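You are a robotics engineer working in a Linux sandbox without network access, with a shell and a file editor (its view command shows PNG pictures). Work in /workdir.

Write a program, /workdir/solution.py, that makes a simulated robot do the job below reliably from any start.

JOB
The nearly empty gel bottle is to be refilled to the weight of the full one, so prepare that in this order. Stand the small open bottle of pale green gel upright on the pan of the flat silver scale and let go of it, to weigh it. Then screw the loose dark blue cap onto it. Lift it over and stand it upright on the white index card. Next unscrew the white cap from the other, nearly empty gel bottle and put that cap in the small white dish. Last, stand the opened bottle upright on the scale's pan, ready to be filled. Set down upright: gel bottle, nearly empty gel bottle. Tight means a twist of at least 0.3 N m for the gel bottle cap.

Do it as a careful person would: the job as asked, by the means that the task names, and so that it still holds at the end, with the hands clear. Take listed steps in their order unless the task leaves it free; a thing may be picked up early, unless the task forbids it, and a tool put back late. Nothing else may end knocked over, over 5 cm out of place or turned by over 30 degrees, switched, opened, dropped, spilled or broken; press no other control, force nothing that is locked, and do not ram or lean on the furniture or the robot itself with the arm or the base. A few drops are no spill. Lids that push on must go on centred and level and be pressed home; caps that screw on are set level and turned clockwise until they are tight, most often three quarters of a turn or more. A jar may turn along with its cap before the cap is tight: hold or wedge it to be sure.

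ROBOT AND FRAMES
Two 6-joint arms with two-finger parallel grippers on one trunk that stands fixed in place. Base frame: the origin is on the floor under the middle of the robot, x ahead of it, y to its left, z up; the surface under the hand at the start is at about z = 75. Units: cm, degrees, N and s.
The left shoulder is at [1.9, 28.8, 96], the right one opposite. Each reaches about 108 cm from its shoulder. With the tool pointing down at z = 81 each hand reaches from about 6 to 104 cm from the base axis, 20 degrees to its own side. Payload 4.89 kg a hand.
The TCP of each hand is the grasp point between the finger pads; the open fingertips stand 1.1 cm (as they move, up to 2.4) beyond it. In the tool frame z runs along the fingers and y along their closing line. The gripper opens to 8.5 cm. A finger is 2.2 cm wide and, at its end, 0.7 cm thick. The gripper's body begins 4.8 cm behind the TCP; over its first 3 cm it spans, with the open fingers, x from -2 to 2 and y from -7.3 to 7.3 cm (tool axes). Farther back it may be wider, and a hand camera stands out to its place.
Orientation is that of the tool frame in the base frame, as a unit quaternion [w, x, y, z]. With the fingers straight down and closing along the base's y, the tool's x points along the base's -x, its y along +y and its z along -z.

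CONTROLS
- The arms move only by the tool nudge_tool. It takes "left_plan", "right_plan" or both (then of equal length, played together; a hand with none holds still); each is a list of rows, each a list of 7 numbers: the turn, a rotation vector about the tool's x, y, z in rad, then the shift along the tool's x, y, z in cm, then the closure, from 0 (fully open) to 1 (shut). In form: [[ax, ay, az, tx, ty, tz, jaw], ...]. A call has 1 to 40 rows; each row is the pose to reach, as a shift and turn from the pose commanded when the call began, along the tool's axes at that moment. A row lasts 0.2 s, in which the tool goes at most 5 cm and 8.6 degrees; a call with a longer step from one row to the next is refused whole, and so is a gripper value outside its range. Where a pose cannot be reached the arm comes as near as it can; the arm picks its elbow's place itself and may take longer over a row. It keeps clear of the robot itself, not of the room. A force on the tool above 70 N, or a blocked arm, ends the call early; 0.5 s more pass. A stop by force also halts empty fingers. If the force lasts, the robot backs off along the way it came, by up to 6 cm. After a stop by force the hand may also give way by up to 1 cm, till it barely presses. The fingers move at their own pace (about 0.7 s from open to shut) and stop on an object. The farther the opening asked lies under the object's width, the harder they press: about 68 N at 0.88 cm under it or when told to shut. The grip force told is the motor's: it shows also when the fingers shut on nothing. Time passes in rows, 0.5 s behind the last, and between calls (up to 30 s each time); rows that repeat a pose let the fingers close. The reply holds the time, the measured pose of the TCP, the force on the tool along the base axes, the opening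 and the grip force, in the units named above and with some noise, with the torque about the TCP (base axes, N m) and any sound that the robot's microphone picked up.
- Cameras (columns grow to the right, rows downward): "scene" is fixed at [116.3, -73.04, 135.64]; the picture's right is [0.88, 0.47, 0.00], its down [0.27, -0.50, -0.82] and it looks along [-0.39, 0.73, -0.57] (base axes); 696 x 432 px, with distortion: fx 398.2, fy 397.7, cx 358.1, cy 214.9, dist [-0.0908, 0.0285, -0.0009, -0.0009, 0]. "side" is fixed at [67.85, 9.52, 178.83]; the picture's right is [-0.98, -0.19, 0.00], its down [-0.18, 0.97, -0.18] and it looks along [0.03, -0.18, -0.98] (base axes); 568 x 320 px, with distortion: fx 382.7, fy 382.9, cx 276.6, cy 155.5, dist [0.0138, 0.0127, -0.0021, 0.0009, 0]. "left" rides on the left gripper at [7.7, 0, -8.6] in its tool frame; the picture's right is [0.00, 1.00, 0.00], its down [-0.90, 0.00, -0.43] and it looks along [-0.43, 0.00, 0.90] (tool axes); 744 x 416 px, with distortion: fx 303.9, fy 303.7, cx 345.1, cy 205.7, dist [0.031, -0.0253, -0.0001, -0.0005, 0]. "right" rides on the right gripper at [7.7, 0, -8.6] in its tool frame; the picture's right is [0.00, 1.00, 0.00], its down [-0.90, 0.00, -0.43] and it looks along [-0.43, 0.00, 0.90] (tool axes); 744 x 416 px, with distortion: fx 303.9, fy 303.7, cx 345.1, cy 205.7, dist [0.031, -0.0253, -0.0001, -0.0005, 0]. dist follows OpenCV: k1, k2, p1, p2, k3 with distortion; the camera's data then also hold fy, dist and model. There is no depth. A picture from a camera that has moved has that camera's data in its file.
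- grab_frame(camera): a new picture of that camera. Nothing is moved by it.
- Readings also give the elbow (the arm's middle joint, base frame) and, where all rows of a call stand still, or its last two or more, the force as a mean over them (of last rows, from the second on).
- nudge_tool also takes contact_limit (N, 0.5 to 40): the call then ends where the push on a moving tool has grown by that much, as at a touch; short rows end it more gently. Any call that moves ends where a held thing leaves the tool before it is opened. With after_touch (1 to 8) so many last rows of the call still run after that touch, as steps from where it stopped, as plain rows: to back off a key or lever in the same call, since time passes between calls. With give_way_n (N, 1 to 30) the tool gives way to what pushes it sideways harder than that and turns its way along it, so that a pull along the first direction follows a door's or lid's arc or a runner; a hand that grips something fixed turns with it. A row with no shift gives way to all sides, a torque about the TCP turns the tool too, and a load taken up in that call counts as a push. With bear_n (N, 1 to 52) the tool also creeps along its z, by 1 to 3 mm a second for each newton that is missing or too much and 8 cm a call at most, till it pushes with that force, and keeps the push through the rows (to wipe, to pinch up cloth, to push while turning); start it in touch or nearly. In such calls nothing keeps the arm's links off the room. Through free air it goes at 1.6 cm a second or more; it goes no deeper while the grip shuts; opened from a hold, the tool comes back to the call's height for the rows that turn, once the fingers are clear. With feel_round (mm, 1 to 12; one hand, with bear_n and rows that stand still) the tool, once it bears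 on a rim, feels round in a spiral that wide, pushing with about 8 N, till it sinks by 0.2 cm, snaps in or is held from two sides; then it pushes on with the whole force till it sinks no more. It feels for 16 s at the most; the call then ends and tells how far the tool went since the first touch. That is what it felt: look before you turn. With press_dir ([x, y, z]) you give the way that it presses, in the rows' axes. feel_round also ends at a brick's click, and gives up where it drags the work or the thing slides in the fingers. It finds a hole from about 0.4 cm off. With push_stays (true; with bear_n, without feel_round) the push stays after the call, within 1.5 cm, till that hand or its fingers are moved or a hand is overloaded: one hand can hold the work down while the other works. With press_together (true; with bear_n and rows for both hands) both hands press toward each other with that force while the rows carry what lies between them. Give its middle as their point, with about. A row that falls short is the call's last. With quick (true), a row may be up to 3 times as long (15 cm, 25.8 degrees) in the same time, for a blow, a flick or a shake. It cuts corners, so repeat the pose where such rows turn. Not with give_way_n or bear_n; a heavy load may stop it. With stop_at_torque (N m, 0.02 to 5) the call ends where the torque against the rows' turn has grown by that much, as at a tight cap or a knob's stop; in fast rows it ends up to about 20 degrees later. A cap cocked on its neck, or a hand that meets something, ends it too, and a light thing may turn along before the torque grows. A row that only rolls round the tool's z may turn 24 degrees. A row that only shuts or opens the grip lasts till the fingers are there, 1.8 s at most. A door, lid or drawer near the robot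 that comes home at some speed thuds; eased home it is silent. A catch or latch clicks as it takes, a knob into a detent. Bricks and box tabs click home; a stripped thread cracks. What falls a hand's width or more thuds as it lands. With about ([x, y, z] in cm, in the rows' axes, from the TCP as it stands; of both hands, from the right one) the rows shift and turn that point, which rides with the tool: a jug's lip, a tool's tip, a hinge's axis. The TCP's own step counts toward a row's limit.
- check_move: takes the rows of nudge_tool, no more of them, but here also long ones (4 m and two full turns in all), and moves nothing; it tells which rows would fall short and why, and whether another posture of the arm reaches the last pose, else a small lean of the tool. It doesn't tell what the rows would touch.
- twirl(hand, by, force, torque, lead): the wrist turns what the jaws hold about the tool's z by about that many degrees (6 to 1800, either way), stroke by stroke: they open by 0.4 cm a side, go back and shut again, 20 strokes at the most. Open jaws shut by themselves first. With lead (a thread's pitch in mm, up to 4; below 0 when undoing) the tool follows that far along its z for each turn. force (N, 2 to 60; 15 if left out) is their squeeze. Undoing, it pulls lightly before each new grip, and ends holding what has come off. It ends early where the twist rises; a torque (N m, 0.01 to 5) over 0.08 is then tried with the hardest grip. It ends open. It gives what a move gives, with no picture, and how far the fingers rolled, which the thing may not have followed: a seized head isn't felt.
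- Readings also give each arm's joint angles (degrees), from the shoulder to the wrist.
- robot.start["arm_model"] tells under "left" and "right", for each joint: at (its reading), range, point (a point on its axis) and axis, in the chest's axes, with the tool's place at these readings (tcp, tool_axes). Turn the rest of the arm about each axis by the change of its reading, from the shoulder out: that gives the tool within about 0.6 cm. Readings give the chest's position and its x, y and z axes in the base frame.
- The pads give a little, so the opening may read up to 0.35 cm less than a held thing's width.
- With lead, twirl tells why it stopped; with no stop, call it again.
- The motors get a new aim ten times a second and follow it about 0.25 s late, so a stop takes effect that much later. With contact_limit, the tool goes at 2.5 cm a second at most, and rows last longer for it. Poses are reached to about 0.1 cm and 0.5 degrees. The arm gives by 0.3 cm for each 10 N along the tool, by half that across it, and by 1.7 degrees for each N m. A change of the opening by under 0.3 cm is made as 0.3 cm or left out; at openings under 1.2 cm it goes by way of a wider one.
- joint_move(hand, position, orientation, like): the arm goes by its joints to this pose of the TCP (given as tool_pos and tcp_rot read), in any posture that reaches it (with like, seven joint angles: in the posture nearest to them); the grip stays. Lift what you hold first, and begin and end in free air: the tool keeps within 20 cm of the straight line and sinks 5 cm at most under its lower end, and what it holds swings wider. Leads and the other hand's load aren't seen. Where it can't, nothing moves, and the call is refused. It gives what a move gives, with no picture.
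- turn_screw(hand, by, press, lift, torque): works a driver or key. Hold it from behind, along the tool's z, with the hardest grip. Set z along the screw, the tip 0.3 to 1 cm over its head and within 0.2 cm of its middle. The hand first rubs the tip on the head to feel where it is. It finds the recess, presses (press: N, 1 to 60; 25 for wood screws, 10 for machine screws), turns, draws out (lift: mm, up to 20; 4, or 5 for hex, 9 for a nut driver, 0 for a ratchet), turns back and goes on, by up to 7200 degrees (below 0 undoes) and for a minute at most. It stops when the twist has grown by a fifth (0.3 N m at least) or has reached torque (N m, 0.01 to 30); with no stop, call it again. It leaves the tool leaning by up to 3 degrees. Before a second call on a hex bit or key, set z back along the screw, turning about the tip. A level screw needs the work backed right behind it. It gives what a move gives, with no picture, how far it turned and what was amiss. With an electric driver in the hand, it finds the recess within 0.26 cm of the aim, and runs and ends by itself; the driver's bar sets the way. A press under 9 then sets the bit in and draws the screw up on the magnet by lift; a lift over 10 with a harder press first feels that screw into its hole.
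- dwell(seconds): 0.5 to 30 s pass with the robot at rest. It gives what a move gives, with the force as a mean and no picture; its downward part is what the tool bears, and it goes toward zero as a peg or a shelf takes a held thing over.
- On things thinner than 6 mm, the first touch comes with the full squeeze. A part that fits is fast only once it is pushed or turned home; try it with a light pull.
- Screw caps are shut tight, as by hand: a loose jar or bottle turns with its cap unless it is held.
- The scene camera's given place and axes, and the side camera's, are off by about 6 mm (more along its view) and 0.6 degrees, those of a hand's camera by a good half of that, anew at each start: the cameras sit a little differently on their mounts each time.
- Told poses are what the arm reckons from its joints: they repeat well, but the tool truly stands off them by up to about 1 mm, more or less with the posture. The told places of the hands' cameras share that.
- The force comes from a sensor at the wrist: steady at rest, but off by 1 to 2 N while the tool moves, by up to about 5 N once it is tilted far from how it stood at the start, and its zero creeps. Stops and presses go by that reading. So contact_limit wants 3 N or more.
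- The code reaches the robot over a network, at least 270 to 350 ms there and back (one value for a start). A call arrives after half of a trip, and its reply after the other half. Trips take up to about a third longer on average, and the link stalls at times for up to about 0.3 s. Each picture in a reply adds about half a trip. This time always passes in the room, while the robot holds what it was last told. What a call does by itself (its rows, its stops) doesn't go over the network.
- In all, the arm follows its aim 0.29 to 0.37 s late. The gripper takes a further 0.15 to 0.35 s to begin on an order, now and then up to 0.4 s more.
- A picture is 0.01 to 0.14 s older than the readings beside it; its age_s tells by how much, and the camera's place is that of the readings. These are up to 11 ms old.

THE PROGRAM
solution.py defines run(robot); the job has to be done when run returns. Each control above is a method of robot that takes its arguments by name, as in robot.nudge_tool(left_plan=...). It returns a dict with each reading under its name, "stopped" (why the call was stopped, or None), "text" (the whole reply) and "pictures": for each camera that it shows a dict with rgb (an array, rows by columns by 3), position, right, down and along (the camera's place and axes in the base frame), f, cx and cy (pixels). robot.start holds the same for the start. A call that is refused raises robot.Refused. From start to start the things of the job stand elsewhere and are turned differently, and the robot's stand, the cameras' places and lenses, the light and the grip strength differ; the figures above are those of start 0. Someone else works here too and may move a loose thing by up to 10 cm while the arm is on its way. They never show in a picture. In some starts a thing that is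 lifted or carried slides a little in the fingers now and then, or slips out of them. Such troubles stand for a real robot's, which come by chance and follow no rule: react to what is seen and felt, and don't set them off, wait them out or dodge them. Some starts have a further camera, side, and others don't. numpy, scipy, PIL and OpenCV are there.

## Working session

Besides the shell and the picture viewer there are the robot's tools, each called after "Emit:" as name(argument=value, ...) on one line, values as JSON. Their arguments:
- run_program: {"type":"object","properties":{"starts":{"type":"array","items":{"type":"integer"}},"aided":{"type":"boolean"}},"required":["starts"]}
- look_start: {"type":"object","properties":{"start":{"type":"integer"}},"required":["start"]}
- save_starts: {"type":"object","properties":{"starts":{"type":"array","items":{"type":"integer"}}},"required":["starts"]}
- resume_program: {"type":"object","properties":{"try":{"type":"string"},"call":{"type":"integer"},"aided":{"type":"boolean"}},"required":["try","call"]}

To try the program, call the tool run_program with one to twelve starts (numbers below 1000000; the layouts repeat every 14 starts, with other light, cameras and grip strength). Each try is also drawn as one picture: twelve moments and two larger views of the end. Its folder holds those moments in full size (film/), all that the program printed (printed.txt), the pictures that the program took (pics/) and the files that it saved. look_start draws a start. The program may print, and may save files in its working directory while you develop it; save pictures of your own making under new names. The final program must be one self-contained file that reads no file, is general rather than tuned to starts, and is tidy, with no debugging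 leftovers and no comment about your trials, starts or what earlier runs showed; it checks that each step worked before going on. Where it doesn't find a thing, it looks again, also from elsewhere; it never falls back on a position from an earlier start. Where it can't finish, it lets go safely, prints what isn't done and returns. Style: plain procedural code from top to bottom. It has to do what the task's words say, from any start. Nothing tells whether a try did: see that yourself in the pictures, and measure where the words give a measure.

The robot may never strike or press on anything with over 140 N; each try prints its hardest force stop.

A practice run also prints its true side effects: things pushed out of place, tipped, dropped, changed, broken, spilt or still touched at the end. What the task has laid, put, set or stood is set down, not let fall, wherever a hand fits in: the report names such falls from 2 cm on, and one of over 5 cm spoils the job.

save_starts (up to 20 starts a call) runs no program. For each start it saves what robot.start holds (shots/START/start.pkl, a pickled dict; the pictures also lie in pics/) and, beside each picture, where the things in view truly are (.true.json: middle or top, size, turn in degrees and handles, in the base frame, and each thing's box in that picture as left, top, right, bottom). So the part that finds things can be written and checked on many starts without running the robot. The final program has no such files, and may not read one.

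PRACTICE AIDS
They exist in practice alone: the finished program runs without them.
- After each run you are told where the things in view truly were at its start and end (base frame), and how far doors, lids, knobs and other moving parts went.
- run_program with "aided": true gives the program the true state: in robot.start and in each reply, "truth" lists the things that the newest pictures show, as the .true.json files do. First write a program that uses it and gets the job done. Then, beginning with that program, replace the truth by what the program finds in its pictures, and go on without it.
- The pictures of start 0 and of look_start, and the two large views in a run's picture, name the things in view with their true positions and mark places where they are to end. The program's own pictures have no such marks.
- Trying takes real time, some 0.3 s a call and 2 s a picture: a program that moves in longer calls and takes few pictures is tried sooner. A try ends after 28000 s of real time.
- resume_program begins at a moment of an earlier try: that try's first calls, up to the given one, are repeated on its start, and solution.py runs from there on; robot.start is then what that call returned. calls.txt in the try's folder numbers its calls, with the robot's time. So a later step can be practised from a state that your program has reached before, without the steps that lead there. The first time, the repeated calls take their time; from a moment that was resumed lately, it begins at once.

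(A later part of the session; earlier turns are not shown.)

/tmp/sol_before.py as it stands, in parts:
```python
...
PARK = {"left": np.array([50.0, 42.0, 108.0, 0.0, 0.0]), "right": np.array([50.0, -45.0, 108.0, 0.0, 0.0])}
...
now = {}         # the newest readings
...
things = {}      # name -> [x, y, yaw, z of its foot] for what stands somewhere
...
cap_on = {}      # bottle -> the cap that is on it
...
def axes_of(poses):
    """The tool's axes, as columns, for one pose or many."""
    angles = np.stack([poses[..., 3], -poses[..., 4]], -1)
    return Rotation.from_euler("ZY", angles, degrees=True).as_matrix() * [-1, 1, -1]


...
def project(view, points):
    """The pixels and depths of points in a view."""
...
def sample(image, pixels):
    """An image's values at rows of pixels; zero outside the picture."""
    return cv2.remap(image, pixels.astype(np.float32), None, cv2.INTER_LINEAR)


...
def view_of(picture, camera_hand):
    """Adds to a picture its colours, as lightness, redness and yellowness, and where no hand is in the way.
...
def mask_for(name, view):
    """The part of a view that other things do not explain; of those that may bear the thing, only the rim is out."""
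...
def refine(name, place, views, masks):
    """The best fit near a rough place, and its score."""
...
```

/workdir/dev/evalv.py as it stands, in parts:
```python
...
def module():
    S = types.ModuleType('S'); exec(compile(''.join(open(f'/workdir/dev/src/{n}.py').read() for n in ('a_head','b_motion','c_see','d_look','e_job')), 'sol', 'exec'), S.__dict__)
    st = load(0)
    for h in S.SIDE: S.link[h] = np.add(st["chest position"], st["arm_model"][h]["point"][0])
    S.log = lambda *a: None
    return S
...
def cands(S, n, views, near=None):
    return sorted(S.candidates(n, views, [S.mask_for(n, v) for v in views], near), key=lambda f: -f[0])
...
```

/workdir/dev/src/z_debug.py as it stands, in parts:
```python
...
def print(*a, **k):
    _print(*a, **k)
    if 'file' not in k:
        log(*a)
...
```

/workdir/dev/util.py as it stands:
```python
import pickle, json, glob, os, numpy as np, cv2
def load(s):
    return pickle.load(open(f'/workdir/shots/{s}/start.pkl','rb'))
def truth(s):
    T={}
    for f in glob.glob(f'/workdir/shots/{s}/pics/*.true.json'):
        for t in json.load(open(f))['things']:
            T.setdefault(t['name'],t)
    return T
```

```bash
cd /workdir && ls runs/024_start72 runs/024_start72/pics | head -30; head -20 runs/024_start72/calls.txt | cut -c1-200; sed -n 700,1000p solution.py
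```

```text
runs/024_start72:
calls.txt
film
film.png
pics
printed.txt
solution.py

runs/024_start72/pics:
000_left.json
000_left.png
000_right.json
000_right.png
000_scene.json
000_scene.png
000_side.json
000_side.png
003_right.json
003_right.png
006_right.json
006_right.png
008_right.json
008_right.png
011_right.json
011_right.png
014_right.json
014_right.png
017_right.json
017_right.png
019_right.json
1 2.9 s nudge_tool
2 4.6 s nudge_tool
3 4.9 s grab_frame
4 8.4 s nudge_tool
5 8.8 s grab_frame
6 12.3 s nudge_tool
7 12.6 s grab_frame
8 30.3 s nudge_tool
9 30.6 s grab_frame
10 37.3 s nudge_tool
11 37.6 s grab_frame
12 43.6 s nudge_tool
13 43.9 s grab_frame
14 48.5 s nudge_tool
15 48.8 s grab_frame
16 52.3 s nudge_tool
17 52.6 s grab_frame
18 56.2 s nudge_tool
19 56.5 s grab_frame
20 73.6 s nudge_tool
    if place is None:
        return None
    shift = np.linalg.norm(place[:2] - things[name][:2])
    if shift > MOVED or name not in well_known:
        things[name] = place
    return shift


def follow_neighbours(name, view):
    """Notes the new places of things round the named one that someone has moved. Returns whether there are any."""
    moved = False
    for other in (FULL, EMPTY, BLUE, DISH):
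        if other in things.keys() - {name, *upset, *steadied} and is_gone(other, view):
            well_known.discard(other)
            moved |= (note_place(other, view) or 0) > MOVED
    return moved


def is_still_there(hand, name):
    """Whether a look from where the hand is shows a thing, and those round it, as they were noted."""
    view = take_view(hand)
    others_moved = follow_neighbours(name, view)
    shift = note_place(name, view)
    if shift is None or shift > MOVED:
        well_known.discard(name)
    return name in well_known and not others_moved


def inspect(hand, name):
    """Measures from close by where a thing stands now; where it is not seen, looks from farther and elsewhere."""
    close = (36, 18) if name in (SCALE, CARD, DISH) else (25, 9)
    for look, turn in enumerate((0, 75, -75, -75, 75, 75, -75, -75)):
        if look == 5:
            survey([name], 6)
        call_up(hand)
        distance, forward = close if look in (0, 5) or name in well_known else (40, 18)
        pose = viewpoint(hand, things[name], distance, forward, pose_of(hand)[3] + turn)
        well_known.discard(name)
        if pose is not None:
            travel(hand, pose, FULL_OPENING)
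            view = take_view(hand)
            follow_neighbours(name, view)
            shift = note_place(name, view)
            if shift is not None:
                well_known.add(name)
                if shift < 3 and distance == close[0]:
                    return
            elif name not in BEARERS:
                upset.add(name)
    well_known.discard(name)
    raise Setback(f"could not get a good look at the {name}")


def mouth_is_at_top(hand):
    """Whether the blue cap's black mouth is at the end that is noted as its top."""
    pose = viewpoint(hand, things[BLUE], 23, 32 if BLUE in lying else 9, wrap(things[BLUE][2], 180))
    if pose is None:
        raise Setback(f"there is no way to look into the {BLUE}")
    travel(hand, pose, FULL_OPENING)
    view = take_view(hand)
    ends = placed(rings_of(BLUE), things[BLUE][None]).reshape(2, -1, 3).mean(1)
    nearer = np.argmin(np.linalg.norm(ends - view["position"], axis=1))
    patch = ends[nearer] + grid_of(*[np.linspace(-1.2, 1.2, 25)] * 2, [0])
    darkest = np.percentile(sample(view["colours"], project(view, patch[None])[0])[..., 0], 4)
    return (darkest < -1.85) == (nearer == 1)


# ---------------------------------------------------------------- picking and placing

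def approach_opening(name):
    return 2 * size_of(name)[1] + (2.7 if is_bottle(name) else 2.3)


def grip_poses(foot, tip_height, headings, lean):
    """Poses that take a thing standing at foot, with the fingers' lowest edge so high above that."""
    sin, cos = np.sin(np.radians(lean)), np.cos(np.radians(lean))
    z = foot[2] + tip_height + FINGER_TIP * cos + FINGER_HALF * sin
    return np.array([np.r_[foot[:2] - 1.4 * sin * unit(heading), z, heading, lean] for heading in headings])


def costs_of(hand, poses, opening, ignore):
    """Less for poses with more room and an easier wrist; infinite for those out of reach or too near other things."""
    hovers = poses.copy()
    hovers[:, 2] = np.maximum(poses[:, 2], HOVER)
    room = gaps_of(hand, poses, opening, ignore, other_arm=hand == "right" and bool(steadied)).min(1)
    usable = in_reach(hand, poses) & in_reach(hand, hovers) & (room > 0.4)
    return np.where(usable, np.abs(arm_layout(hand, poses, False)[1]) / 150 - np.minimum(room, 2.5), np.inf)


def cheapest(poses, costs):
    return poses[np.argmin(costs)] if np.isfinite(costs.min()) else None


def plan_pick(hand, name, lean):
    """The pose in which to take a thing, best across its narrow side; an open bottle low, with room to slide."""
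    x, y, yaw, z = things[name]
    turns, tips = np.arange(0, 360, 7.5), [TIP_ON_CAP]
    if name in lying:
        turns = np.arange(0, 360, 180 if is_bottle(name) else 90)
    elif is_bottle(name):
        tips = [TIP_ON_BOTTLE] if name in cap_on else [TIP_ON_BOTTLE, TIP_LOW]
    poses = np.concatenate([grip_poses(np.r_[x, y, z], height, yaw + turns, lean) for height in tips])
    askew = np.abs(wrap(poses[:, 3] - yaw, 180)) / 15 * (is_bottle(name) or name in lying)
    return cheapest(poses, costs_of(hand, poses, approach_opening(name), (name,)) + askew + 0.6 * poses[:, 2])


def plan_put(hand, name, grip, pose, foot, yaw_change=None, onto=None):
    """The pose that stands a thing at foot, leaning like the given one and turned from it by yaw_change, if given.

    grip is the thing's foot in the tool frame.
    """
    turns = np.arange(-180, 180, 7.5)
    costs = np.abs(turns) / 300
    if yaw_change is not None:
        turns = turns + wrap(yaw_change, 7.5)
        costs = costs + np.abs(wrap(turns - yaw_change, 180)) / 4
    poses = pose + turns[:, None] * [0, 0, 0, 1, 0]
    poses[:, :3] = foot - axes_of(poses) @ grip
    return cheapest(poses, costs + costs_of(hand, poses, approach_opening(name), (name, onto)))


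def plan_carry(name, foot, yaw, onto, leans):
    """The hand that takes a thing to foot with the least lean, and its poses at both ends."""
    ends = np.array([things[name][:2], foot[:2]])
    hands = sorted(SIDE, key=lambda hand: np.linalg.norm(ends - link[hand][:2], axis=1).max() - 6 * (hand == "right"))
    for lean in leans:
        for hand in hands:
            pick = plan_pick(hand, name, lean)
            if pick is not None:
                grip = (things[name][[0, 1, 3]] - pick[:3]) @ axes_of(pick)
                put = plan_put(hand, name, grip, pick, foot, None if yaw is None else yaw - things[name][2], onto)
                if put is not None:
                    return hand, pick, put
    return None


def lower_onto(hand, name, pose, opening):
    """Brings the open fingers down round a thing, unless that has been moved."""
    travel(hand, raised(pose, HOVER), FULL_OPENING)
    if not is_still_there(hand, name):
        raise Setback(f"the {name}, or something near it, is not where it was")
    closure[hand] = 1 - opening / FULL_OPENING
    upset.add(name)
    if creep(hand, pose):
        raise Setback(f"the fingers met something on their way down to the {name}")
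    settle(hand, pose)


def take_hold(hand, name, foot):
    """Shuts the fingers on a thing whose foot is at the given place."""
    widest = 4.0 if is_bottle(name) else 2.95 if name in lying else 2.5
    if not (2.1 < set_jaws(hand, 1.6) < widest and now[hand + "_grasp_force"] > 15):
        raise Setback(f"the fingers did not close on the {name}")
    place, axes = measured(hand)
    held[hand] = name, axes.T @ (foot - place)
    things.pop(name, None)


def pick_up(hand, name, pose):
    lower_onto(hand, name, pose, approach_opening(name))
    take_hold(hand, name, things[name][[0, 1, 3]])
    glide(hand, raised(pose, pose[2] + LIFT))


def set_down(hand, pose, surface, yaw):
    """Lowers what the hand holds till it stands, lets go and rises."""
    name = held[hand][0]
    for _ in range(2):
        if not creep(hand, raised(pose, pose[2] - 0.8), limit=3.0, step=0.3):
            raise Setback(f"nothing took the weight of the {name}")
        foot = foot_of_load(hand)
        if foot[2] < surface + 0.3:
            break
    del held[hand]
    set_jaws(hand, now[hand + "_gripper_width"] + (2.2 if is_bottle(name) else 0.8))
    things[name] = np.r_[foot[:2], yaw, surface]
    well_known.add(name)
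    if name not in lying:
        upset.discard(name)
    rise(hand)


def middle_of(name):
    """Where a thing that is put on the scale's pan, on the card or into the dish has its foot."""
    x, y, yaw, _ = things[name]
    if name == SCALE:
        return np.r_[[x, y] + PAN_SHIFT * unit(yaw), TABLE + SIZE[SCALE][2]]
    return np.r_[x, y, TABLE + (DISH_FLOOR if name == DISH else SIZE[CARD][2])]


def deliver(hand, pick, put, yaw_before, onto=None):
    """Carries the hand's load to the pose put and sets it down; follows the thing onto if that has moved."""
    name = held[hand][0]
    above = LIFT if onto is None else LIFT + 1 + (onto == DISH) * (SIZE[DISH][2] - DISH_FLOOR)
    travel(hand, raised(put, put[2] + above))
    if onto is not None and not is_still_there(hand, onto):
        put = plan_put(hand, *held[hand], put, middle_of(onto), onto=onto)
        if put is None:
            raise Setback(f"the {onto} is not where it was")
        travel(hand, raised(put, put[2] + above))
    set_down(hand, put, TABLE if onto is None else middle_of(onto)[2], yaw_before + put[3] - pick[3])


def carry(name, foot=None, yaw=None, onto=None, leans=(0, 15, 30, 40, 50)):
    """Moves a thing to a place on the table or onto another thing. Returns the hand that did it, or None."""
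    unclamp()
    while True:
        plan = plan_carry(name, middle_of(onto) if onto else foot, yaw, onto, leans)
        if plan is None:
            return None
        hand, pick, put = plan
        unsure = [thing for thing in (onto, name) if thing is not None and thing not in well_known]
        if not unsure:
            break
        inspect(hand, unsure[0])
    call_up(hand)
    yaw_before = things[name][2]
    pick_up(hand, name, pick)
    deliver(hand, pick, put, yaw_before, onto)
    return hand


def hold_pose(xy, heading):
    return np.r_[xy[:2] + 0.8 * unit(heading), TABLE + HOLD_HEIGHT, heading, HOLD_LEAN]


def beside_holder(poses, xy):
    """How far places lie, seen from above, from the left arm in its poses for holding a bottle."""
    centres, radii = balls_of("left", poses, 2.5, True)
    return (np.linalg.norm(centres[..., :2] - xy[..., None, :2], axis=-1) - radii).min(-1)


def free_spot(name, origin, toward, for_holding=False):
    """A bare place on the table, near the way from origin toward another place, that both hands reach from above.

    Returns the place, and the heading from which the left hand can hold a bottle there and leave the blue cap free.
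    """
    grid = grid_of(np.arange(45, 95), np.arange(-35, 36))
    grid = grid[(Delaunay(link["outline"]).find_simplex(grid) >= 0) & (link["clutter"].query(grid)[0] > 4.0)]
    points = np.c_[grid, np.full(len(grid), TABLE)]
    allowance = {CARD: 3, SCALE: 1}
    room = np.min([distance_to(other, points) + allowance.get(other, 0) for other in things if other != name], 0)
    if steadied:
        room = np.minimum(room, beside_holder(pose_of("left")[None], grid) - 1)
    for hand in SIDE:
        above = np.c_[grid, np.tile([HOVER + 3, 0, 0], (len(grid), 1))]
        room[arm_layout(hand, above, False)[0] > 0.975] = 0
    way = np.linalg.norm(grid - origin[:2], axis=1) + np.linalg.norm(grid - toward[:2], axis=1)
    best = (np.inf, None, None)
    for heading in (120, 135, 150, 165, 180) if for_holding else (0,):
        costs = np.where(room > 5.0, 0.1 * way - 0.6 * np.minimum(room, 10), np.inf)
        if for_holding:
            poses = np.array([hold_pose(xy, heading) for xy in grid])
            gaps = gaps_of("left", poses, 6.0, (name,), flipped=True, other_arm=False).min(1)
            costs = np.where(in_reach("left", poses, True) & (gaps > 0.8),
                             costs - np.minimum(gaps, 2.5) + abs(heading - 145) / 40, np.inf)
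            if BLUE in things:
                costs += 2 * np.maximum(8 - beside_holder(poses, things[BLUE]), 0)
        if costs.min() < best[0]:
            best = costs.min(), points[np.argmin(costs)], heading
    if best[1] is None:
        raise Setback(f"there is no free place for the {name}")
    return best[1:]


def put_aside(hand, toward):
    """Sets the hand's load down on the bare table."""
    name, pose = held[hand][0], pose_of(hand)
    put = plan_put(hand, *held[hand], pose, free_spot(name, pose, toward)[0])
    if put is None:
        raise Setback(f"there is no way to put the {name} down")
    deliver(hand, pose, put, pose[3])


def tip(name):
    """Gives a thing a quarter turn: the hand takes it leaning toward the end that is to go down, and leans back."""
    x, y, yaw, z = things[name]
    _, width, height = SIZE[name]
    reach = min(height / 2, 4.0)
    middle = np.r_[[x, y] - (height / 2 - reach) * unit(yaw), z + width]
    poses = np.array([np.r_[middle, way + turn, lean] for way in ([yaw] if name in lying else range(0, 360, 15))
                      for turn, lean in ((0, -45), (180, 45))])
    poses[:, :3] -= 2.1 * axes_of(poses)[:, :, 2]
    spot = free_spot(name, middle, middle)[0]
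    for hand in ("right", "left"):
        pick = cheapest(poses, costs_of(hand, poses, approach_opening(name), (name,)))
        if pick is None:
            continue
        foot = middle + np.r_[np.sign(pick[4]) * reach * unit(pick[3]), 0]
        put = plan_put(hand, name, (foot - pick[:3]) @ axes_of(pick), pick * [1, 1, 1, 1, -1], spot)
        if put is not None:
            call_up(hand)
            lower_onto(hand, name, pick, approach_opening(name))
            take_hold(hand, name, foot)
            glide(hand, raised(pick, pick[2] + reach + LIFT))
            lying.symmetric_difference_update({name})
            deliver(hand, pick, put, heading_of(middle - foot))
            return True
    return False
```

View /workdir/runs/024_start72/film.png

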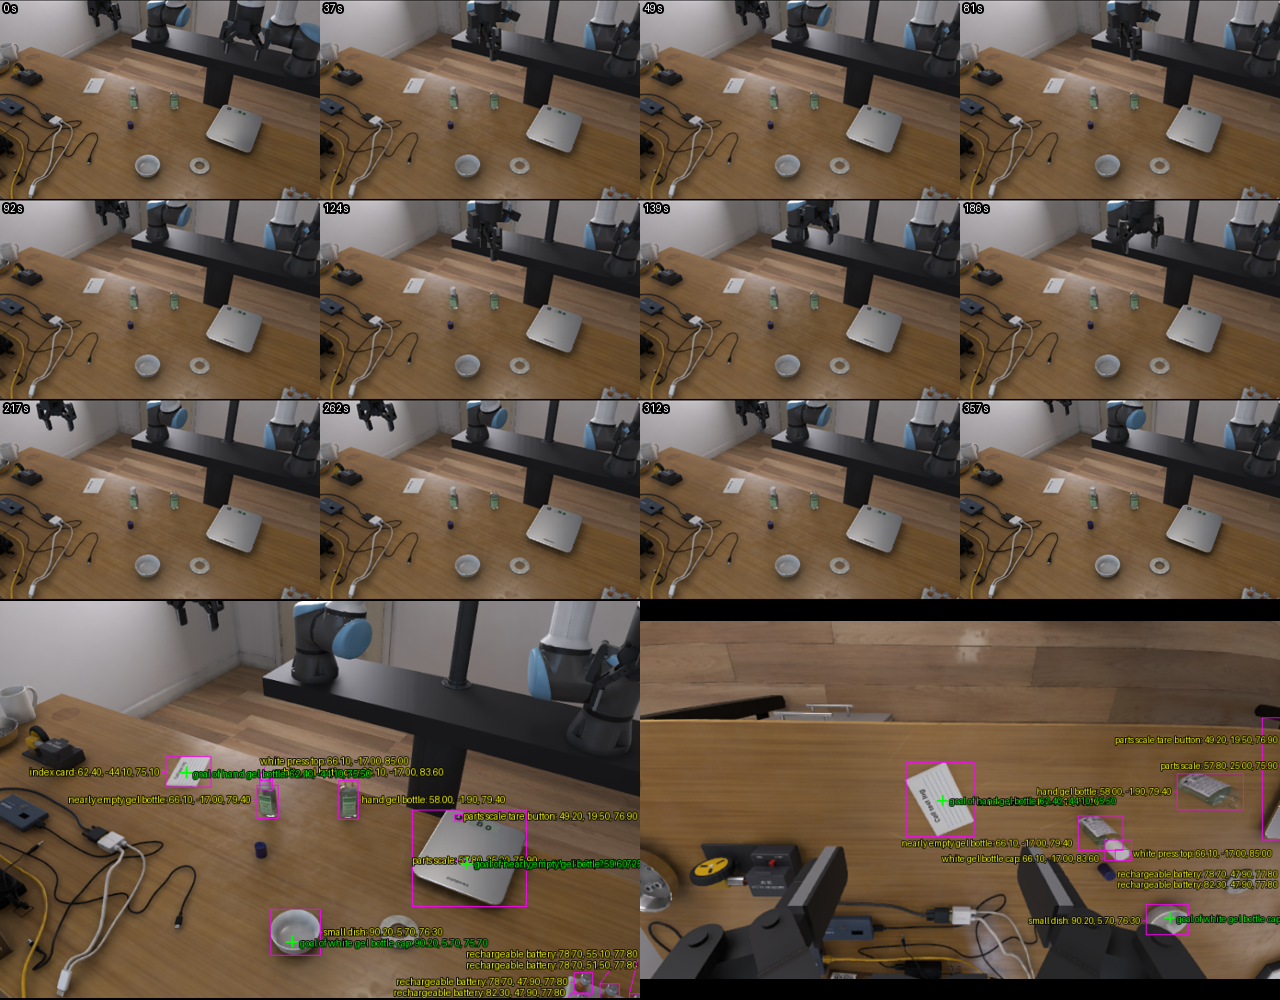

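```bash
cd /workdir && sed -n 1000,1283p solution.py; cat runs/024_start72/pics/003_right.json | head -c 900; ls dev
```

```text
def hand_near(name):
    return min(SIDE, key=lambda hand: np.linalg.norm(link[hand][:2] - things[name][:2]) - 6 * (hand == "right"))


def make_room(name, origin, toward, yaw=None):
    """Moves a thing to a free spot; if a cap cannot be taken where it is, moves the bottle next to it away instead."""
    if carry(name, free_spot(name, origin, toward)[0], yaw) is None and not is_bottle(name):
        bottle = min([EMPTY] + [FULL] * (name == BLUE), key=lambda bottle: distance_to(bottle, things[name][[0, 1, 3]]))
        carry(bottle, free_spot(bottle, things[bottle], things[bottle])[0])


def stand_up(name):
    """Looks at a thing that may have fallen over and turns it till it stands; the white cap may lie any way."""
    for _ in range(6):
        if name not in upset:
            return
        unclamp()
        hand = hand_near(name)
        well_known.discard(name)
        inspect(hand, name)
        inverted = name == BLUE and mouth_is_at_top(hand)
        if name == WHITE or not (inverted or name in lying):
            upset.discard(name)
            return
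        things[name][2] += 180 * inverted
        if not tip(name):
            make_room(name, EASY_REACH, EASY_REACH, things[name][2] + 60)
        upset.add(name)
    raise Setback(f"the {name} could not be stood up")


def stands_on(name, onto):
    if name not in things or is_bottle(name) and name in lying:
        return False
    return np.linalg.norm(things[name][:2] - middle_of(onto)[:2]) < (4.5 if onto == SCALE else 2.2)


def put_onto(name, onto):
    """Takes a thing to the scale, the card or the dish, by way of the table if one hand cannot do it well."""
    stand_up(name)
    hand = min(SIDE, key=lambda hand: np.linalg.norm(pose_of(hand)[:2] - things[name][:2]))
    if not stands_on(name, onto):
        hand = carry(name, onto=onto, leans=(0,) if is_bottle(name) else (0, 15, 30, 40, 50))
    if hand is None:
        make_room(name, things[name], things[onto])
        hand = carry(name, onto=onto)
    if hand is None:
        raise Setback(f"the {onto} is out of reach")
    for thing in (name, onto):
        inspect(hand, thing)
    if not stands_on(name, onto):
        raise Setback(f"the {name} is not well on the {onto}")


# ---------------------------------------------------------------- working the caps

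def top_pose(bottle, tip_height, turn=0):
    x, y, yaw, z = things[bottle]
    poses = grip_poses(np.r_[x, y, z], tip_height, yaw + turn + np.array([0, 180]), 0)
    return poses[np.argmin(np.abs(arm_layout("right", poses, False)[1] + 45))]


def clamp(bottle):
    """Stands a bottle where there is room, centres it lengthwise with the right hand and holds it with the left."""
    if bottle in steadied:
        return
    stand_up(bottle)
    spot, heading = free_spot(bottle, things[bottle], things[SCALE], for_holding=True)
    if carry(bottle, spot, heading) is None:
        raise Setback(f"the {bottle} is out of reach")
    call_up("right")
    if abs(wrap(things[bottle][2] - heading, 180)) > 30:
        raise Setback(f"the {bottle} could not be turned for holding it")
    things[bottle][2] = heading
    pose = top_pose(bottle, TIP_ON_BOTTLE, 90)
    lower_onto("right", bottle, pose, 6.4)
    if not 3.3 < set_jaws("right", 3.0) < 4.1:
        raise Setback(f"the fingers missed the {bottle}")
    set_jaws("right", 6.4)
    rise("right")
    park("right")
    flip_left_wrist(True)
    lower_onto("left", bottle, hold_pose(things[bottle], heading), 6.0)
    if not 2.2 < set_jaws("left", 1.6) < 3.2:
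        raise Setback(f"the left hand did not close on the {bottle}")
    steadied.append(bottle)
    upset.discard(bottle)


def plan_crosswise_pick(name):
    """Two poses at right angles in which the right hand can close on a cap."""
    poses = grip_poses(things[name][[0, 1, 3]], TIP_ON_CAP, np.arange(0, 360, 7.5), 0)
    costs = costs_of("right", poses, approach_opening(name), (name,))
    return cheapest(np.stack([poses, np.roll(poses, 12, 0)], 1), costs + np.roll(costs, 12))


def fetch_blue_cap():
    """Takes the cap in the very middle of the fingers: a crosswise pinch centres it along their width."""
    poses = plan_crosswise_pick(BLUE)
    if poses is None:
        raise Setback(f"there is no room round the {BLUE}")
    first, second = sorted(poses, key=lambda pose: abs(wrap(pose[3] - pose_of("right")[3])))
    lower_onto("right", BLUE, first, approach_opening(BLUE))
    if not 2.15 < set_jaws("right", 2.0) < 2.5:
        raise Setback(f"the fingers missed the {BLUE}")
    set_jaws("right", approach_opening(BLUE))
    travel("right", raised(first, first[2] + 3.5))
    travel("right", raised(second, second[2] + 3.5))
    creep("right", second)
    settle("right", second)
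    take_hold("right", BLUE, things[BLUE][[0, 1, 3]])
    glide("right", raised(second, second[2] + LIFT))


def is_round_the_neck():
    """Eases the held cap up and moves it to both sides: only a cap over the neck is pushed back from both."""
    pose = raised(pose_of("right"), pose_of("right")[2] + 0.25)
    across = np.r_[unit(pose[3] + 90), 0]
    pushes = []
    for shift in (0, 0, 0.3, -0.3, 0):
        play("right", np.array([pose + np.r_[shift * across, 0, 0]] * 3))
        pushes.append(np.array(now["right_wrist_force"]) @ across)
    return pushes[3] - pushes[2] > 3.2


def seat_cap(bottle):
    """Lowers the held cap over the neck, feeling round for it if it lands on the rim."""
    pose = top_pose(bottle, CAP_SEATED + TIP_ON_CAP)
    above = raised(pose, pose[2] + 2.2)
    travel("right", raised(above, above[2] + 1.5))
    for spiral in (3, 3, 4, 5, 6, 7):
        glide("right", above)
        settle("right", above)
        creep("right", raised(pose, pose[2] - 0.7), limit=4.0, step=0.2)
        if pose_of("right")[2] > pose[2] + 0.35:
            command("nudge_tool", right_plan=[[0, 0, 0, 0, 0, 0, closure["right"]]] * 5, bear_n=5, feel_round=spiral)
            check_load("right")
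        if is_round_the_neck() and creep("right", raised(pose_of("right"), pose[2] - 0.7), limit=4.0, step=0.1):
            return
        glide("right", raised(pose_of("right"), above[2]))
    raise Setback("the cap does not go over the neck")


def twirl(by, force, torque):
    """Turns the cap between the right fingers. Returns how far they rolled and why they stopped."""
    reply = command("twirl", hand="right", by=by, force=force, torque=torque, lead=3 * float(np.sign(by)))
    closure["right"] = 1 - now["right_gripper_width"] / FULL_OPENING
    return reply["fingers rolled"], reply["stopped"] or ""


def take_cap_off(bottle):
    """Undoes a bottle's cap and lifts it from the neck."""
    clamp(bottle)
    cap, pose = cap_on[bottle], top_pose(bottle, CAP_TIGHT + TIP_ON_CAP)
    travel("right", raised(pose, HOVER + 1), 4.2)
    if creep("right", pose):
        raise Setback(f"the fingers met something on their way down to the {cap}")
    settle("right", pose)
    if set_jaws("right", 2.0) < 2.15:
        things[cap_on.pop(bottle)] = things[bottle].copy()
        upset.add(cap)
        raise Setback(f"the {cap} has fallen off")
    set_jaws("right", 3.3)
    if "come off" not in twirl(-1100, 30, 2.5)[1]:
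        raise Setback(f"the {cap} did not come off")
    pose = pose_of("right")
    take_hold("right", cap, pose[:3] - [0, 0, FINGER_TIP + TIP_ON_CAP])
    del cap_on[bottle]
    glide("right", raised(pose, pose[2] + 3.5))


# ---------------------------------------------------------------- the job

def find_things():
    link["clutter"] = cKDTree(clutter_in(survey([SCALE, CARD, DISH, EMPTY, FULL, BLUE], 3)))
    link["outline"] = np.array([place[:2] for place in things.values()])


def weigh_full_bottle():
    put_onto(FULL, SCALE)
    command("dwell", seconds=1.5)


def screw_on_blue_cap():
    if FULL in cap_on:
        take_cap_off(FULL)
    else:
        stand_up(BLUE)
        if plan_crosswise_pick(BLUE) is None:
            make_room(BLUE, things[BLUE], things[BLUE])
        if BLUE not in well_known:
            inspect("right", BLUE)
        clamp(FULL)
        fetch_blue_cap()
    seat_cap(FULL)
    cap_on[FULL] = held.pop("right")[0]
    set_jaws("right", 3.3)
    turned, why = twirl(1000, 15, 0.5)
    if "twist" not in why or turned < 300:
        raise Setback("the cap did not screw down")
    rise("right")


def unscrew_white_cap():
    if EMPTY in cap_on:
        take_cap_off(EMPTY)


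def put_white_cap_in_dish():
    unscrew_white_cap()
    if "right" in held:
        pose = pose_of("right")
        put = plan_put("right", *held["right"], pose, middle_of(DISH), onto=DISH)
        if put is None:
            put_aside("right", things[DISH])
        else:
            deliver("right", pose, put, 0.0, DISH)
    put_onto(WHITE, DISH)


def clear_the_hands():
    unclamp()
    for hand in SIDE:
        park(hand)


def free_the_fingers(hand, on_the_spot):
    """Sets a load down, on the bare table or right where it is, or takes empty fingers up and away."""
    pose = pose_of(hand)
    if hand in held and on_the_spot:
        set_down(hand, raised(pose, pose[2] - foot_of_load(hand)[2] + TABLE), TABLE, pose[3])
    elif hand in held:
        put_aside(hand, pose)
    elif pose[2] < HOVER - 0.5 and not (hand == "left" and steadied):
        set_jaws(hand, max(now[hand + "_gripper_width"], 5.2))
        rise(hand)


def back_off():
    """After a setback: frees both hands, and takes no thing's place as known."""
    for hand in SIDE:
        for on_the_spot in (False, False, True, True):
            try:
                free_the_fingers(hand, on_the_spot)
                break
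            except Setback as setback:
                print(f"Setback: {setback}.")
    well_known.intersection_update(steadied)


def attempt(step):
    """Tries a step till it works, as long as the hands can be freed in between. Returns whether it worked."""
    for _ in range(8):
        try:
            step()
            return True
        except Setback as setback:
            print(f"Setback: {setback}.")
        back_off()
        if held:
            break
    return False


def run(robot):
    now.update(robot.start)
    link["robot"] = robot
    for hand in SIDE:
        link[hand] = np.add(robot.start["chest position"], robot.start["arm_model"][hand]["point"][0])
        closure[hand] = 0.0
    cap_on[EMPTY] = WHITE
    steps = [("find the things", find_things),
             ("weigh the full bottle", weigh_full_bottle),
             ("screw the blue cap onto it", screw_on_blue_cap),
             ("stand it on the card", lambda: put_onto(FULL, CARD)),
             ("unscrew the white cap", unscrew_white_cap),
             ("put the white cap in the dish", put_white_cap_in_dish),
             ("stand the opened bottle on the scale", lambda: put_onto(EMPTY, SCALE))]
    while steps and attempt(steps[0][1]):
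        steps.pop(0)
    if not held:
        attempt(clear_the_hands)
    print("Not done: " + "; ".join(words for words, _ in steps) + "." if steps else "The job is done.")
{"position": [52.57, -28.0, 116.02], "right": [0.0001, 1.0, -0.0018], "down": [0.903, 0.0007, 0.4295], "along": [0.4295, -0.0017, -0.903], "f": 303.9, "cx": 345.1, "cy": 205.7, "fy": 303.7, "dist": [0.031, -0.0253, -0.0001, -0.0005, 0], "model": "radial", "age_s": 0.049}base.py
build.sh
c_see_v1.py
clut.py
data.py
e1.py
e2.py
e3.py
e4.py
e5.py
e6.py
edit.py
evall.py
evalv.py
exp.py
final.py
kin.py
lying.pkl
m.png
m1.png
m_left0.png
m_left1.png
m_right0.png
m_right1.png
m_scene0.png
m_scene1.png
mkresume.py
mock.py
mont.py
ov.py
res.pkl
show.sh
src
src_old1
src_old2
src_old3
t1.py
util.py
w1.py
w2.py
w3.py
w4.py
w5.py
w6.pkl
w6.py
w7.py
yawtest.py
```

```bash
cd /workdir && python3 -c "
from PIL import Image
ims=[Image.open(f'runs/024_start72/pics/{n:03d}_right.png') for n in (3,6,8,11,14,17)]
W,H=ims[0].size
m=Image.new('RGB',(W*2,H*3))
for i,im in enumerate(ims): m.paste(im,((i%2)*W,(i//2)*H))
m.save('dev/m.png')
"
```

```text
(no output)
```

View /workdir/dev/m.png

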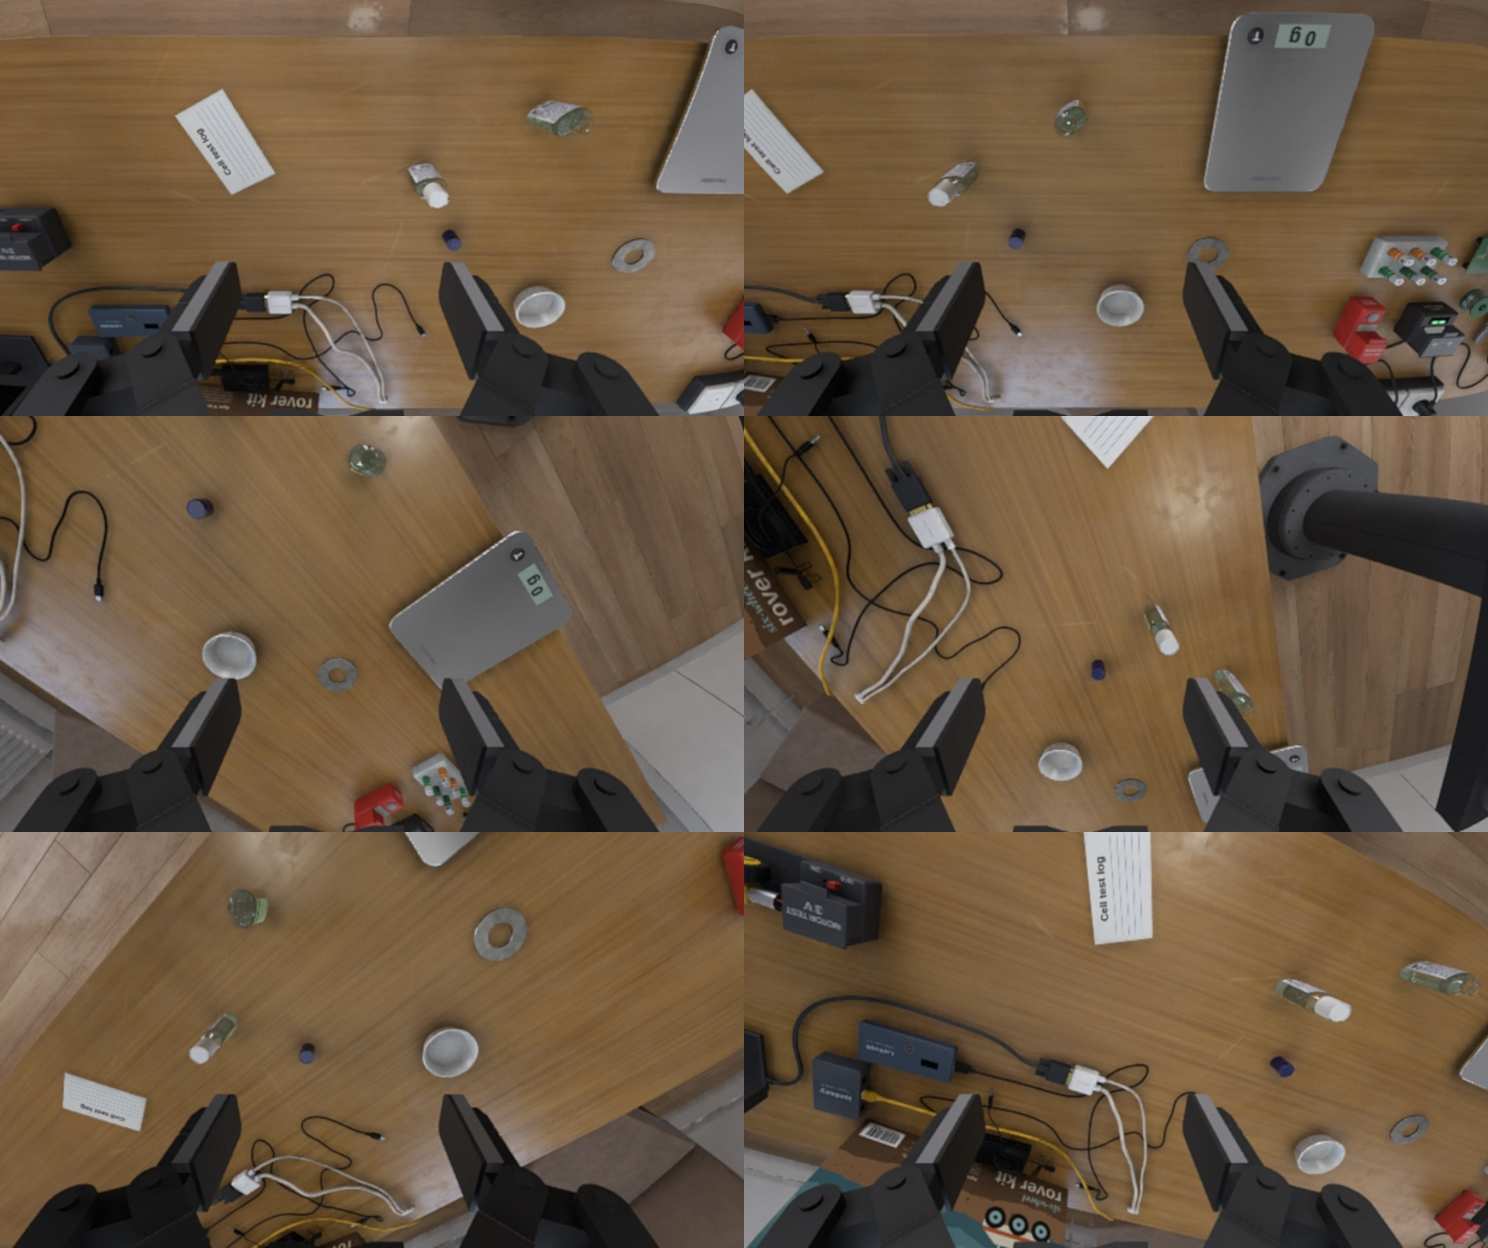

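```bash
cd /workdir && sed -n 1,60p dev/evall.py; echo ------; sed -n 1,60p dev/w7.py; echo -----; sed -n 1,50p dev/data.py
```

```text
import sys; sys.path.insert(0,'/workdir/dev')
ARG=sys.argv[1:]; sys.argv=sys.argv[:1]
from evalv import *
def both(S,n,view,near):
    out=[]
    for lies in (0,1):
        (S.lying.add if lies else S.lying.discard)(n); t0=time.time()
        out.append(cands(S,n,[view],near)[0]+(time.time()-t0,))
    S.lying.discard(n); return out
def lyingset():
    S=module(); rng=np.random.default_rng(0)
    for m in shots('017_*'):
        if 'subject' not in m: continue
        n,lies,place,tilt=m['subject']
        if m['truth'][NAMES[n]]['centre'][2]<70: continue
        view=restore(S,m); S.lying.clear(); S.things.pop(n,None)
        a,b=both(S,n,view,np.array(place)+np.r_[rng.normal(0,2,2),rng.uniform(0,360),0])
        f=b if lies else a
        print(m['run'][-2:],m['k'],n[:6],'tilt',tilt,'stand %.2f lie %.2f'%(a[0],b[0]),np.round(f[1][:2]-place[:2],1),round(S.wrap(f[1][2]-place[2])) if lies else '','%.1fs'%b[2])
def one(run):
    S=module(); out=[]
    for m in shots(run)[3:]:
        if 'inspect' not in m['stack']: continue
        view=restore(S,m)
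        for n,_,near,_ in m.get('asked',[]):
            if near is None or n in S.BEARERS: continue
            a,b=both(S,n,view,np.array(near)); out.append((n,run,m['k'],a[0],b[0]))
    return out
if __name__=='__main__':
    cv2.setNumThreads(1)
    if ARG[0]=='lying': lyingset()
    else:
        from multiprocessing import Pool
        runs=sorted({m['run'] for m in shots(ARG[0])})
        with Pool(2) as p: res=sum(p.map(one,runs,chunksize=1),[])
        for n in sorted({r[0] for r in res}):
            rs=sorted([r for r in res if r[0]==n],key=lambda r:-r[4]/r[3])
            print(n,len(rs),[(r[1][-2:]+'.%d'%r[2],round(r[3],2),round(r[4],2)) for r in rs[:6]])
------
import sys; sys.path.insert(0,'/workdir/dev')
A=sys.argv[1:]; sys.argv=sys.argv[:1]
from evalv import *
def one(run):
    S=module(); out=[]
    for m in shots(run)[3:]:
        if not m.get('asked'): continue
        view=restore(S,m); name=m['asked'][-1][0]
        for o in (S.FULL,S.EMPTY,S.DISH,S.BLUE):
            if o==name or o not in S.things or o in S.lying: continue
            if S.is_gone(o,view):
                p=S.locate(o,[view],S.things[o]); t=true_of(m,o)
                out.append((run,m['k'],o,'noted',np.round(S.things[o][:2]-t[:2],1),'found',None if p is None else np.round(p[:2]-t[:2],1)))
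    return out
if __name__=='__main__':
    from multiprocessing import Pool
    cv2.setNumThreads(1)
    runs=sorted({m['run'] for p in A for m in shots(p)})
    with Pool(2) as p:
        for r in sum(p.map(one,runs,chunksize=1),[])[:30]: print(*r)
-----
import json, glob, numpy as np, cv2, os
def shots(pattern='011_*'):
    out=[]
    for d in sorted(glob.glob('/workdir/runs/'+pattern)):
        if not os.path.exists(d+'/meta.json'): continue
        M=json.load(open(d+'/meta.json')); F=[f for f in sorted(glob.glob(d+'/pics/*.png')) if '/000_' not in f]
        assert len(M)==len(F),(d,len(M),len(F))
        for k,(m,f) in enumerate(zip(M,F)):
            m.update(file=f,run=d.split('/')[-1],k=k); out.append(m)
    return out
def picture(m):
    j=json.load(open(m['file'][:-4]+'.json')); j['rgb']=cv2.imread(m['file'])[:,:,::-1].copy(); return j
def sheet(ims,cols,out='/workdir/dev/m.png'):
    ims=list(ims)
    while len(ims)%cols: ims.append(ims[0]*0)
    cv2.imwrite(out,np.vstack([np.hstack(ims[i:i+cols]) for i in range(0,len(ims),cols)]))
NAMES={"full bottle":'hand gel bottle',"nearly empty bottle":'nearly empty gel bottle',"blue cap":'gel bottle cap',"white cap":'white gel bottle cap',"scale":'parts scale',"card":'index card',"dish":'small dish'}
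def proj(j,P):
    d=np.atleast_2d(P)-j['position']; z=d@j['along']; return np.c_[j['cx']+j['f']*(d@j['right'])/z, j['cy']+j['f']*(d@j['down'])/z]
def crop(m,name,size=150,im=None):
    j=json.load(open(m['file'][:-4]+'.json')); im=cv2.imread(m['file']) if im is None else im
    u,v=proj(j,m['truth'][NAMES[name]]['centre'])[0]
    c=cv2.getRectSubPix(im,(size,size),(float(u),float(v))); cv2.putText(c,m['run'][-2:]+'.%d'%m['k'],(2,10),0,0.35,(0,255,255),1); return c
```

```bash
cd /workdir && sed -n 1,70p dev/evalv.py; cat runs/024_start72/pics/008_right.json
```

```text
import sys, types, time, pickle; sys.path.insert(0,'/workdir/dev')
from data import *
from util import load
from scipy.spatial.transform import Rotation as R
def module():
    S = types.ModuleType('S'); exec(compile(''.join(open(f'/workdir/dev/src/{n}.py').read() for n in ('a_head','b_motion','c_see','d_look','e_job')), 'sol', 'exec'), S.__dict__)
    st = load(0)
    for h in S.SIDE: S.link[h] = np.add(st["chest position"], st["arm_model"][h]["point"][0])
    S.log = lambda *a: None
    return S
def restore(S, m):
    for h in S.SIDE:
        p = np.array(m['poses'][h]); S.now[h+'_tool_pos'] = p[:3]; S.now[h+'_tcp_rot'] = np.roll(R.from_matrix(S.axes_of(p)).as_quat(), 1)
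        S.now[h+'_gripper_width'] = m['widths'][h]; S.now[h+'_joint angles'] = m['joints'][h]
    S.held.clear(); S.held.update({h: (v[0], np.array(v[1])) for h, v in m['held'].items()})
    S.cap_on.clear(); S.cap_on.update(m['cap_on']); S.lying.clear(); S.lying.update(m.get('lying', [])); S.things.clear(); S.things.update({k: np.array(v) for k, v in m['things'].items()})
    return S.view_of(picture(m), m['camera'])
def cands(S, n, views, near=None):
    return sorted(S.candidates(n, views, [S.mask_for(n, v) for v in views], near), key=lambda f: -f[0])
def true_of(m, n):
    t = m['truth'][NAMES[n]]; return np.array([*t['centre'][:2], t['yaw'] + (90 if n == 'scale' else 0), t['foot_top_z'][0]])
def one_run(run):
    S = module(); ms = shots(run); out = []
    def note(kind, m, n, fits, dt):
        t = true_of(m, n); d = [np.linalg.norm(f[1][:2]-t[:2]) for f in fits]
        wrong = max([f[0] for f, x in zip(fits, d) if x > 2] + [0]); right = [f for f, x in zip(fits, d) if x <= 2]
        r = right[0] if right else (0, fits[0][1]); e = r[1][:2]-t[:2]; h = m['poses'][m['camera']][3]
        out.append(dict(kind=kind, run=run, k=m['k'], name=n, score=r[0], wrong=wrong, err=np.array([e@S.unit(h), e@S.unit(h+90)]), dyaw=S.wrap(r[1][2]-t[2], 180), dt=dt, cam=m['camera'], place=fits[0][1]))
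    if MODE in ('all', 'survey'):
        views = [restore(S, m) for m in ms[:3]]; S.things.clear()
        for n in (S.SCALE, S.CARD, S.DISH, S.EMPTY, S.FULL, S.BLUE):
            t0 = time.time(); fits = cands(S, n, views); note('survey', ms[2], n, fits, time.time()-t0); S.things[n] = fits[0][1]
    for m in ms[3:] if MODE in ('all', 'near') else []:
        view = restore(S, m)
        for n, _, near, _ in m.get('asked', []):
            if near is None or (ONLY and ONLY not in n): continue
            t0 = time.time(); fits = cands(S, n, [view], np.array(near)); st = m['stack']
            if 'bottle' in n:
                for f in fits[:1]: f[1][2] = S.yaw_of_bottle(n, f[1], view)
            kind = ('side' if m['poses'][m['camera']][4] < -40 else 'hover' if 'lower_onto' in st else 'loaded' if m['held'] else 'inspect') + (' on' if true_of(m, n)[3] > 75.1 else '') + (' capped' if n in m['cap_on'] else '')
            note(kind, m, n, fits, time.time()-t0)
    return out
MODE = sys.argv[1] if len(sys.argv) > 1 else 'all'; ONLY = sys.argv[2] if len(sys.argv) > 2 else ''
if __name__ == '__main__':
    from multiprocessing import Pool
    cv2.setNumThreads(1)
    runs = sorted({m['run'] for p in os.environ.get('RUNS', '011_*').split() for m in shots(p)})
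    with Pool(2) as p: res = sum(p.map(one_run, runs, chunksize=1), [])
    pickle.dump(res, open('/workdir/dev/res.pkl', 'wb'))
    for key in sorted({(r['name'], r['kind']) for r in res}):
        rs = [r for r in res if (r['name'], r['kind']) == key]; g = lambda k: np.array([r[k] for r in rs]); e = g('err'); ok = g('score') > 0
        worst = min(rs, key=lambda r: r['score']-r['wrong'])
        print('%-12s %-17s n=%2d score %.2f/%.2f wrong %.2f/%.2f bad %d | err %5.2f %5.2f max %.2f | yaw %2.0f/%2.0f | %.1fs worst %s.%d %.2f %.2f' % (key[0][-12:], key[1], len(rs), g('score').min(), np.median(g('score')), np.median(g('wrong')), g('wrong').max(), (g('wrong') >= g('score')).sum(),
              *(e[ok].mean(0) if ok.any() else (0, 0)), np.linalg.norm(e[ok], axis=1).max() if ok.any() else 0, *((np.median(abs(g('dyaw')[ok])), abs(g('dyaw')[ok]).max()) if ok.any() and 'cap' not in key[0] and key[0] != 'dish' else (0, 0)), g('dt').mean(), worst['run'][-2:], worst['k'], worst['score'], worst['wrong']))
{"position": [61.26, -1.67, 115.97], "right": [-0.767, 0.6417, -0.004], "down": [0.5774, 0.6928, 0.432], "along": [0.28, 0.329, -0.9018], "f": 303.9, "cx": 345.1, "cy": 205.7, "fy": 303.7, "dist": [0.031, -0.0253, -0.0001, -0.0005, 0], "model": "radial", "age_s": 0.029}
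```

```bash
cd /workdir && cat > dev/sv.py <<'EOF'
import sys; sys.path.insert(0,'/workdir/dev')
A=sys.argv[1:]; sys.argv=sys.argv[:1]
from evalv import *
def raw_view(S,f,width=8.5):
    j=json.load(open(f[:-4]+'.json')); j['rgb']=cv2.imread(f)[:,:,::-1].copy()
    hand='left' if 'left' in f else 'right'; other='right' if hand=='left' else 'left'
    C=np.array([j['right'],j['down'],j['along']]).T; T=np.array([[0,1,0],[-0.903,0,-0.43],[-0.43,0,0.903]]).T
    ax=R.from_matrix(C@np.linalg.inv(T)).as_matrix()
    S.now[hand+'_tool_pos']=np.array(j['position'])-ax@S.CAMERA; S.now[hand+'_tcp_rot']=np.roll(R.from_matrix(ax).as_quat(),1)
    p=S.PARK[other]; S.now[other+'_tool_pos']=p[:3]; S.now[other+'_tcp_rot']=np.roll(R.from_matrix(S.axes_of(p)).as_quat(),1)
    for h in S.SIDE: S.now[h+'_gripper_width']=width; S.now[h+'_joint angles']=[0,0,0,0,0,90,0]
    return S.view_of(j,hand)
def pics(run): return [f for f in sorted(glob.glob(f'/workdir/runs/{run}/pics/*.png')) if '/000_' not in f]
if __name__=='__main__':
    S=module(); S.cap_on[S.EMPTY]=S.WHITE
    views=[raw_view(S,f) for f in pics(A[0])[:6]]
    for n in (S.SCALE,S.CARD,S.DISH,S.EMPTY,S.FULL,S.BLUE):
        fits=cands(S,n,views[:3]); print(n,[(round(s,2),np.round(p[:2],1).tolist()) for s,p in fits])
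        if n!=S.BLUE: S.things[n]=fits[0][1]
    t=np.array([float(A[1]),float(A[2]),0,75.])
    print('true',S.refine(S.BLUE,t,views[:3],[S.mask_for(S.BLUE,v) for v in views[:3]]))
    for v in views:
        px=S.project(v,np.array([[[t[0],t[1],77.7],[t[0],t[1],76.3],[t[0]+3,t[1]+3,75]]]))[0]
        print(np.round(S.sample(v['colours'],px)[0],2).tolist(), S.refine(S.BLUE,t,[v],[S.mask_for(S.BLUE,v)])[0].round(2))
EOF
export OMP_NUM_THREADS=1 OPENBLAS_NUM_THREADS=1; python3 dev/sv.py 024_start72 77 -11
```

```text
scale [(np.float64(0.43), [58.4, 23.8]), (np.float64(0.43), [58.4, 23.8]), (np.float64(0.26), [60.0, 23.9]), (np.float64(0.25), [56.2, 23.9])]
card [(np.float64(0.91), [62.9, -43.9]), (np.float64(0.62), [62.4, -44.2]), (np.float64(0.58), [63.8, -43.5]), (np.float64(0.29), [93.7, 7.1])]
dish [(np.float64(0.71), [89.8, 5.2]), (np.float64(0.38), [80.1, 46.0]), (np.float64(0.35), [104.9, -29.4]), (np.float64(0.3), [101.7, -28.3])]
nearly empty bottle [(np.float64(0.57), [66.4, -16.9]), (np.float64(0.52), [102.6, -31.5]), (np.float64(0.43), [99.5, -31.1]), (np.float64(0.39), [78.5, 44.8])]
full bottle [(np.float64(0.62), [58.7, -2.0]), (np.float64(0.61), [81.0, 45.5]), (np.float64(0.45), [99.9, -31.1]), (np.float64(0.42), [102.4, -32.0])]
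blue cap [(np.float64(0.26), [94.8, -59.8]), (np.float64(0.26), [94.9, -60.0]), (np.float64(0.25), [77.5, -11.1]), (np.float64(0.24), [92.9, -60.1])]
true (np.float64(0.2487702599011011), array([ 77.5, -11.1,   0. ,  75. ]))
[[-0.15000000596046448, 0.10999999940395355, -0.05000000074505806], [-0.49000000953674316, 0.10999999940395355, -0.18000000715255737], [-0.019999999552965164, 0.27000001072883606, 0.4300000071525574]] 0.61
[[-0.1599999964237213, -0.019999999552965164, -0.23000000417232513], [-0.5299999713897705, 0.019999999552965164, -0.27000001072883606], [-0.009999999776482582, 0.2199999988079071, 0.28999999165534973]] 0.44
[[-0.20999999344348907, 0.0, -0.20999999344348907], [-0.23999999463558197, 0.029999999329447746, -0.18000000715255737], [-0.029999999329447746, 0.23000000417232513, 0.33000001311302185]] 0.38
[[-0.6399999856948853, -0.029999999329447746, -0.47999998927116394], [-0.6700000166893005, 0.03999999910593033, -0.4000000059604645], [-0.029999999329447746, 0.25999999046325684, 0.41999998688697815]] 0.54
[[-0.20000000298023224, -0.019999999552965164, -0.23999999463558197], [-0.4300000071525574, 0.05000000074505806, -0.20999999344348907], [-0.019999999552965164, 0.23999999463558197, 0.33000001311302185]] 0.41
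[[-0.03999999910593033, 0.27000001072883606, 0.3799999952316284], [-0.5, 0.17000000178813934, -0.15000000596046448], [-0.009999999776482582, 0.2800000011920929, 0.4699999988079071]] 0.71
```

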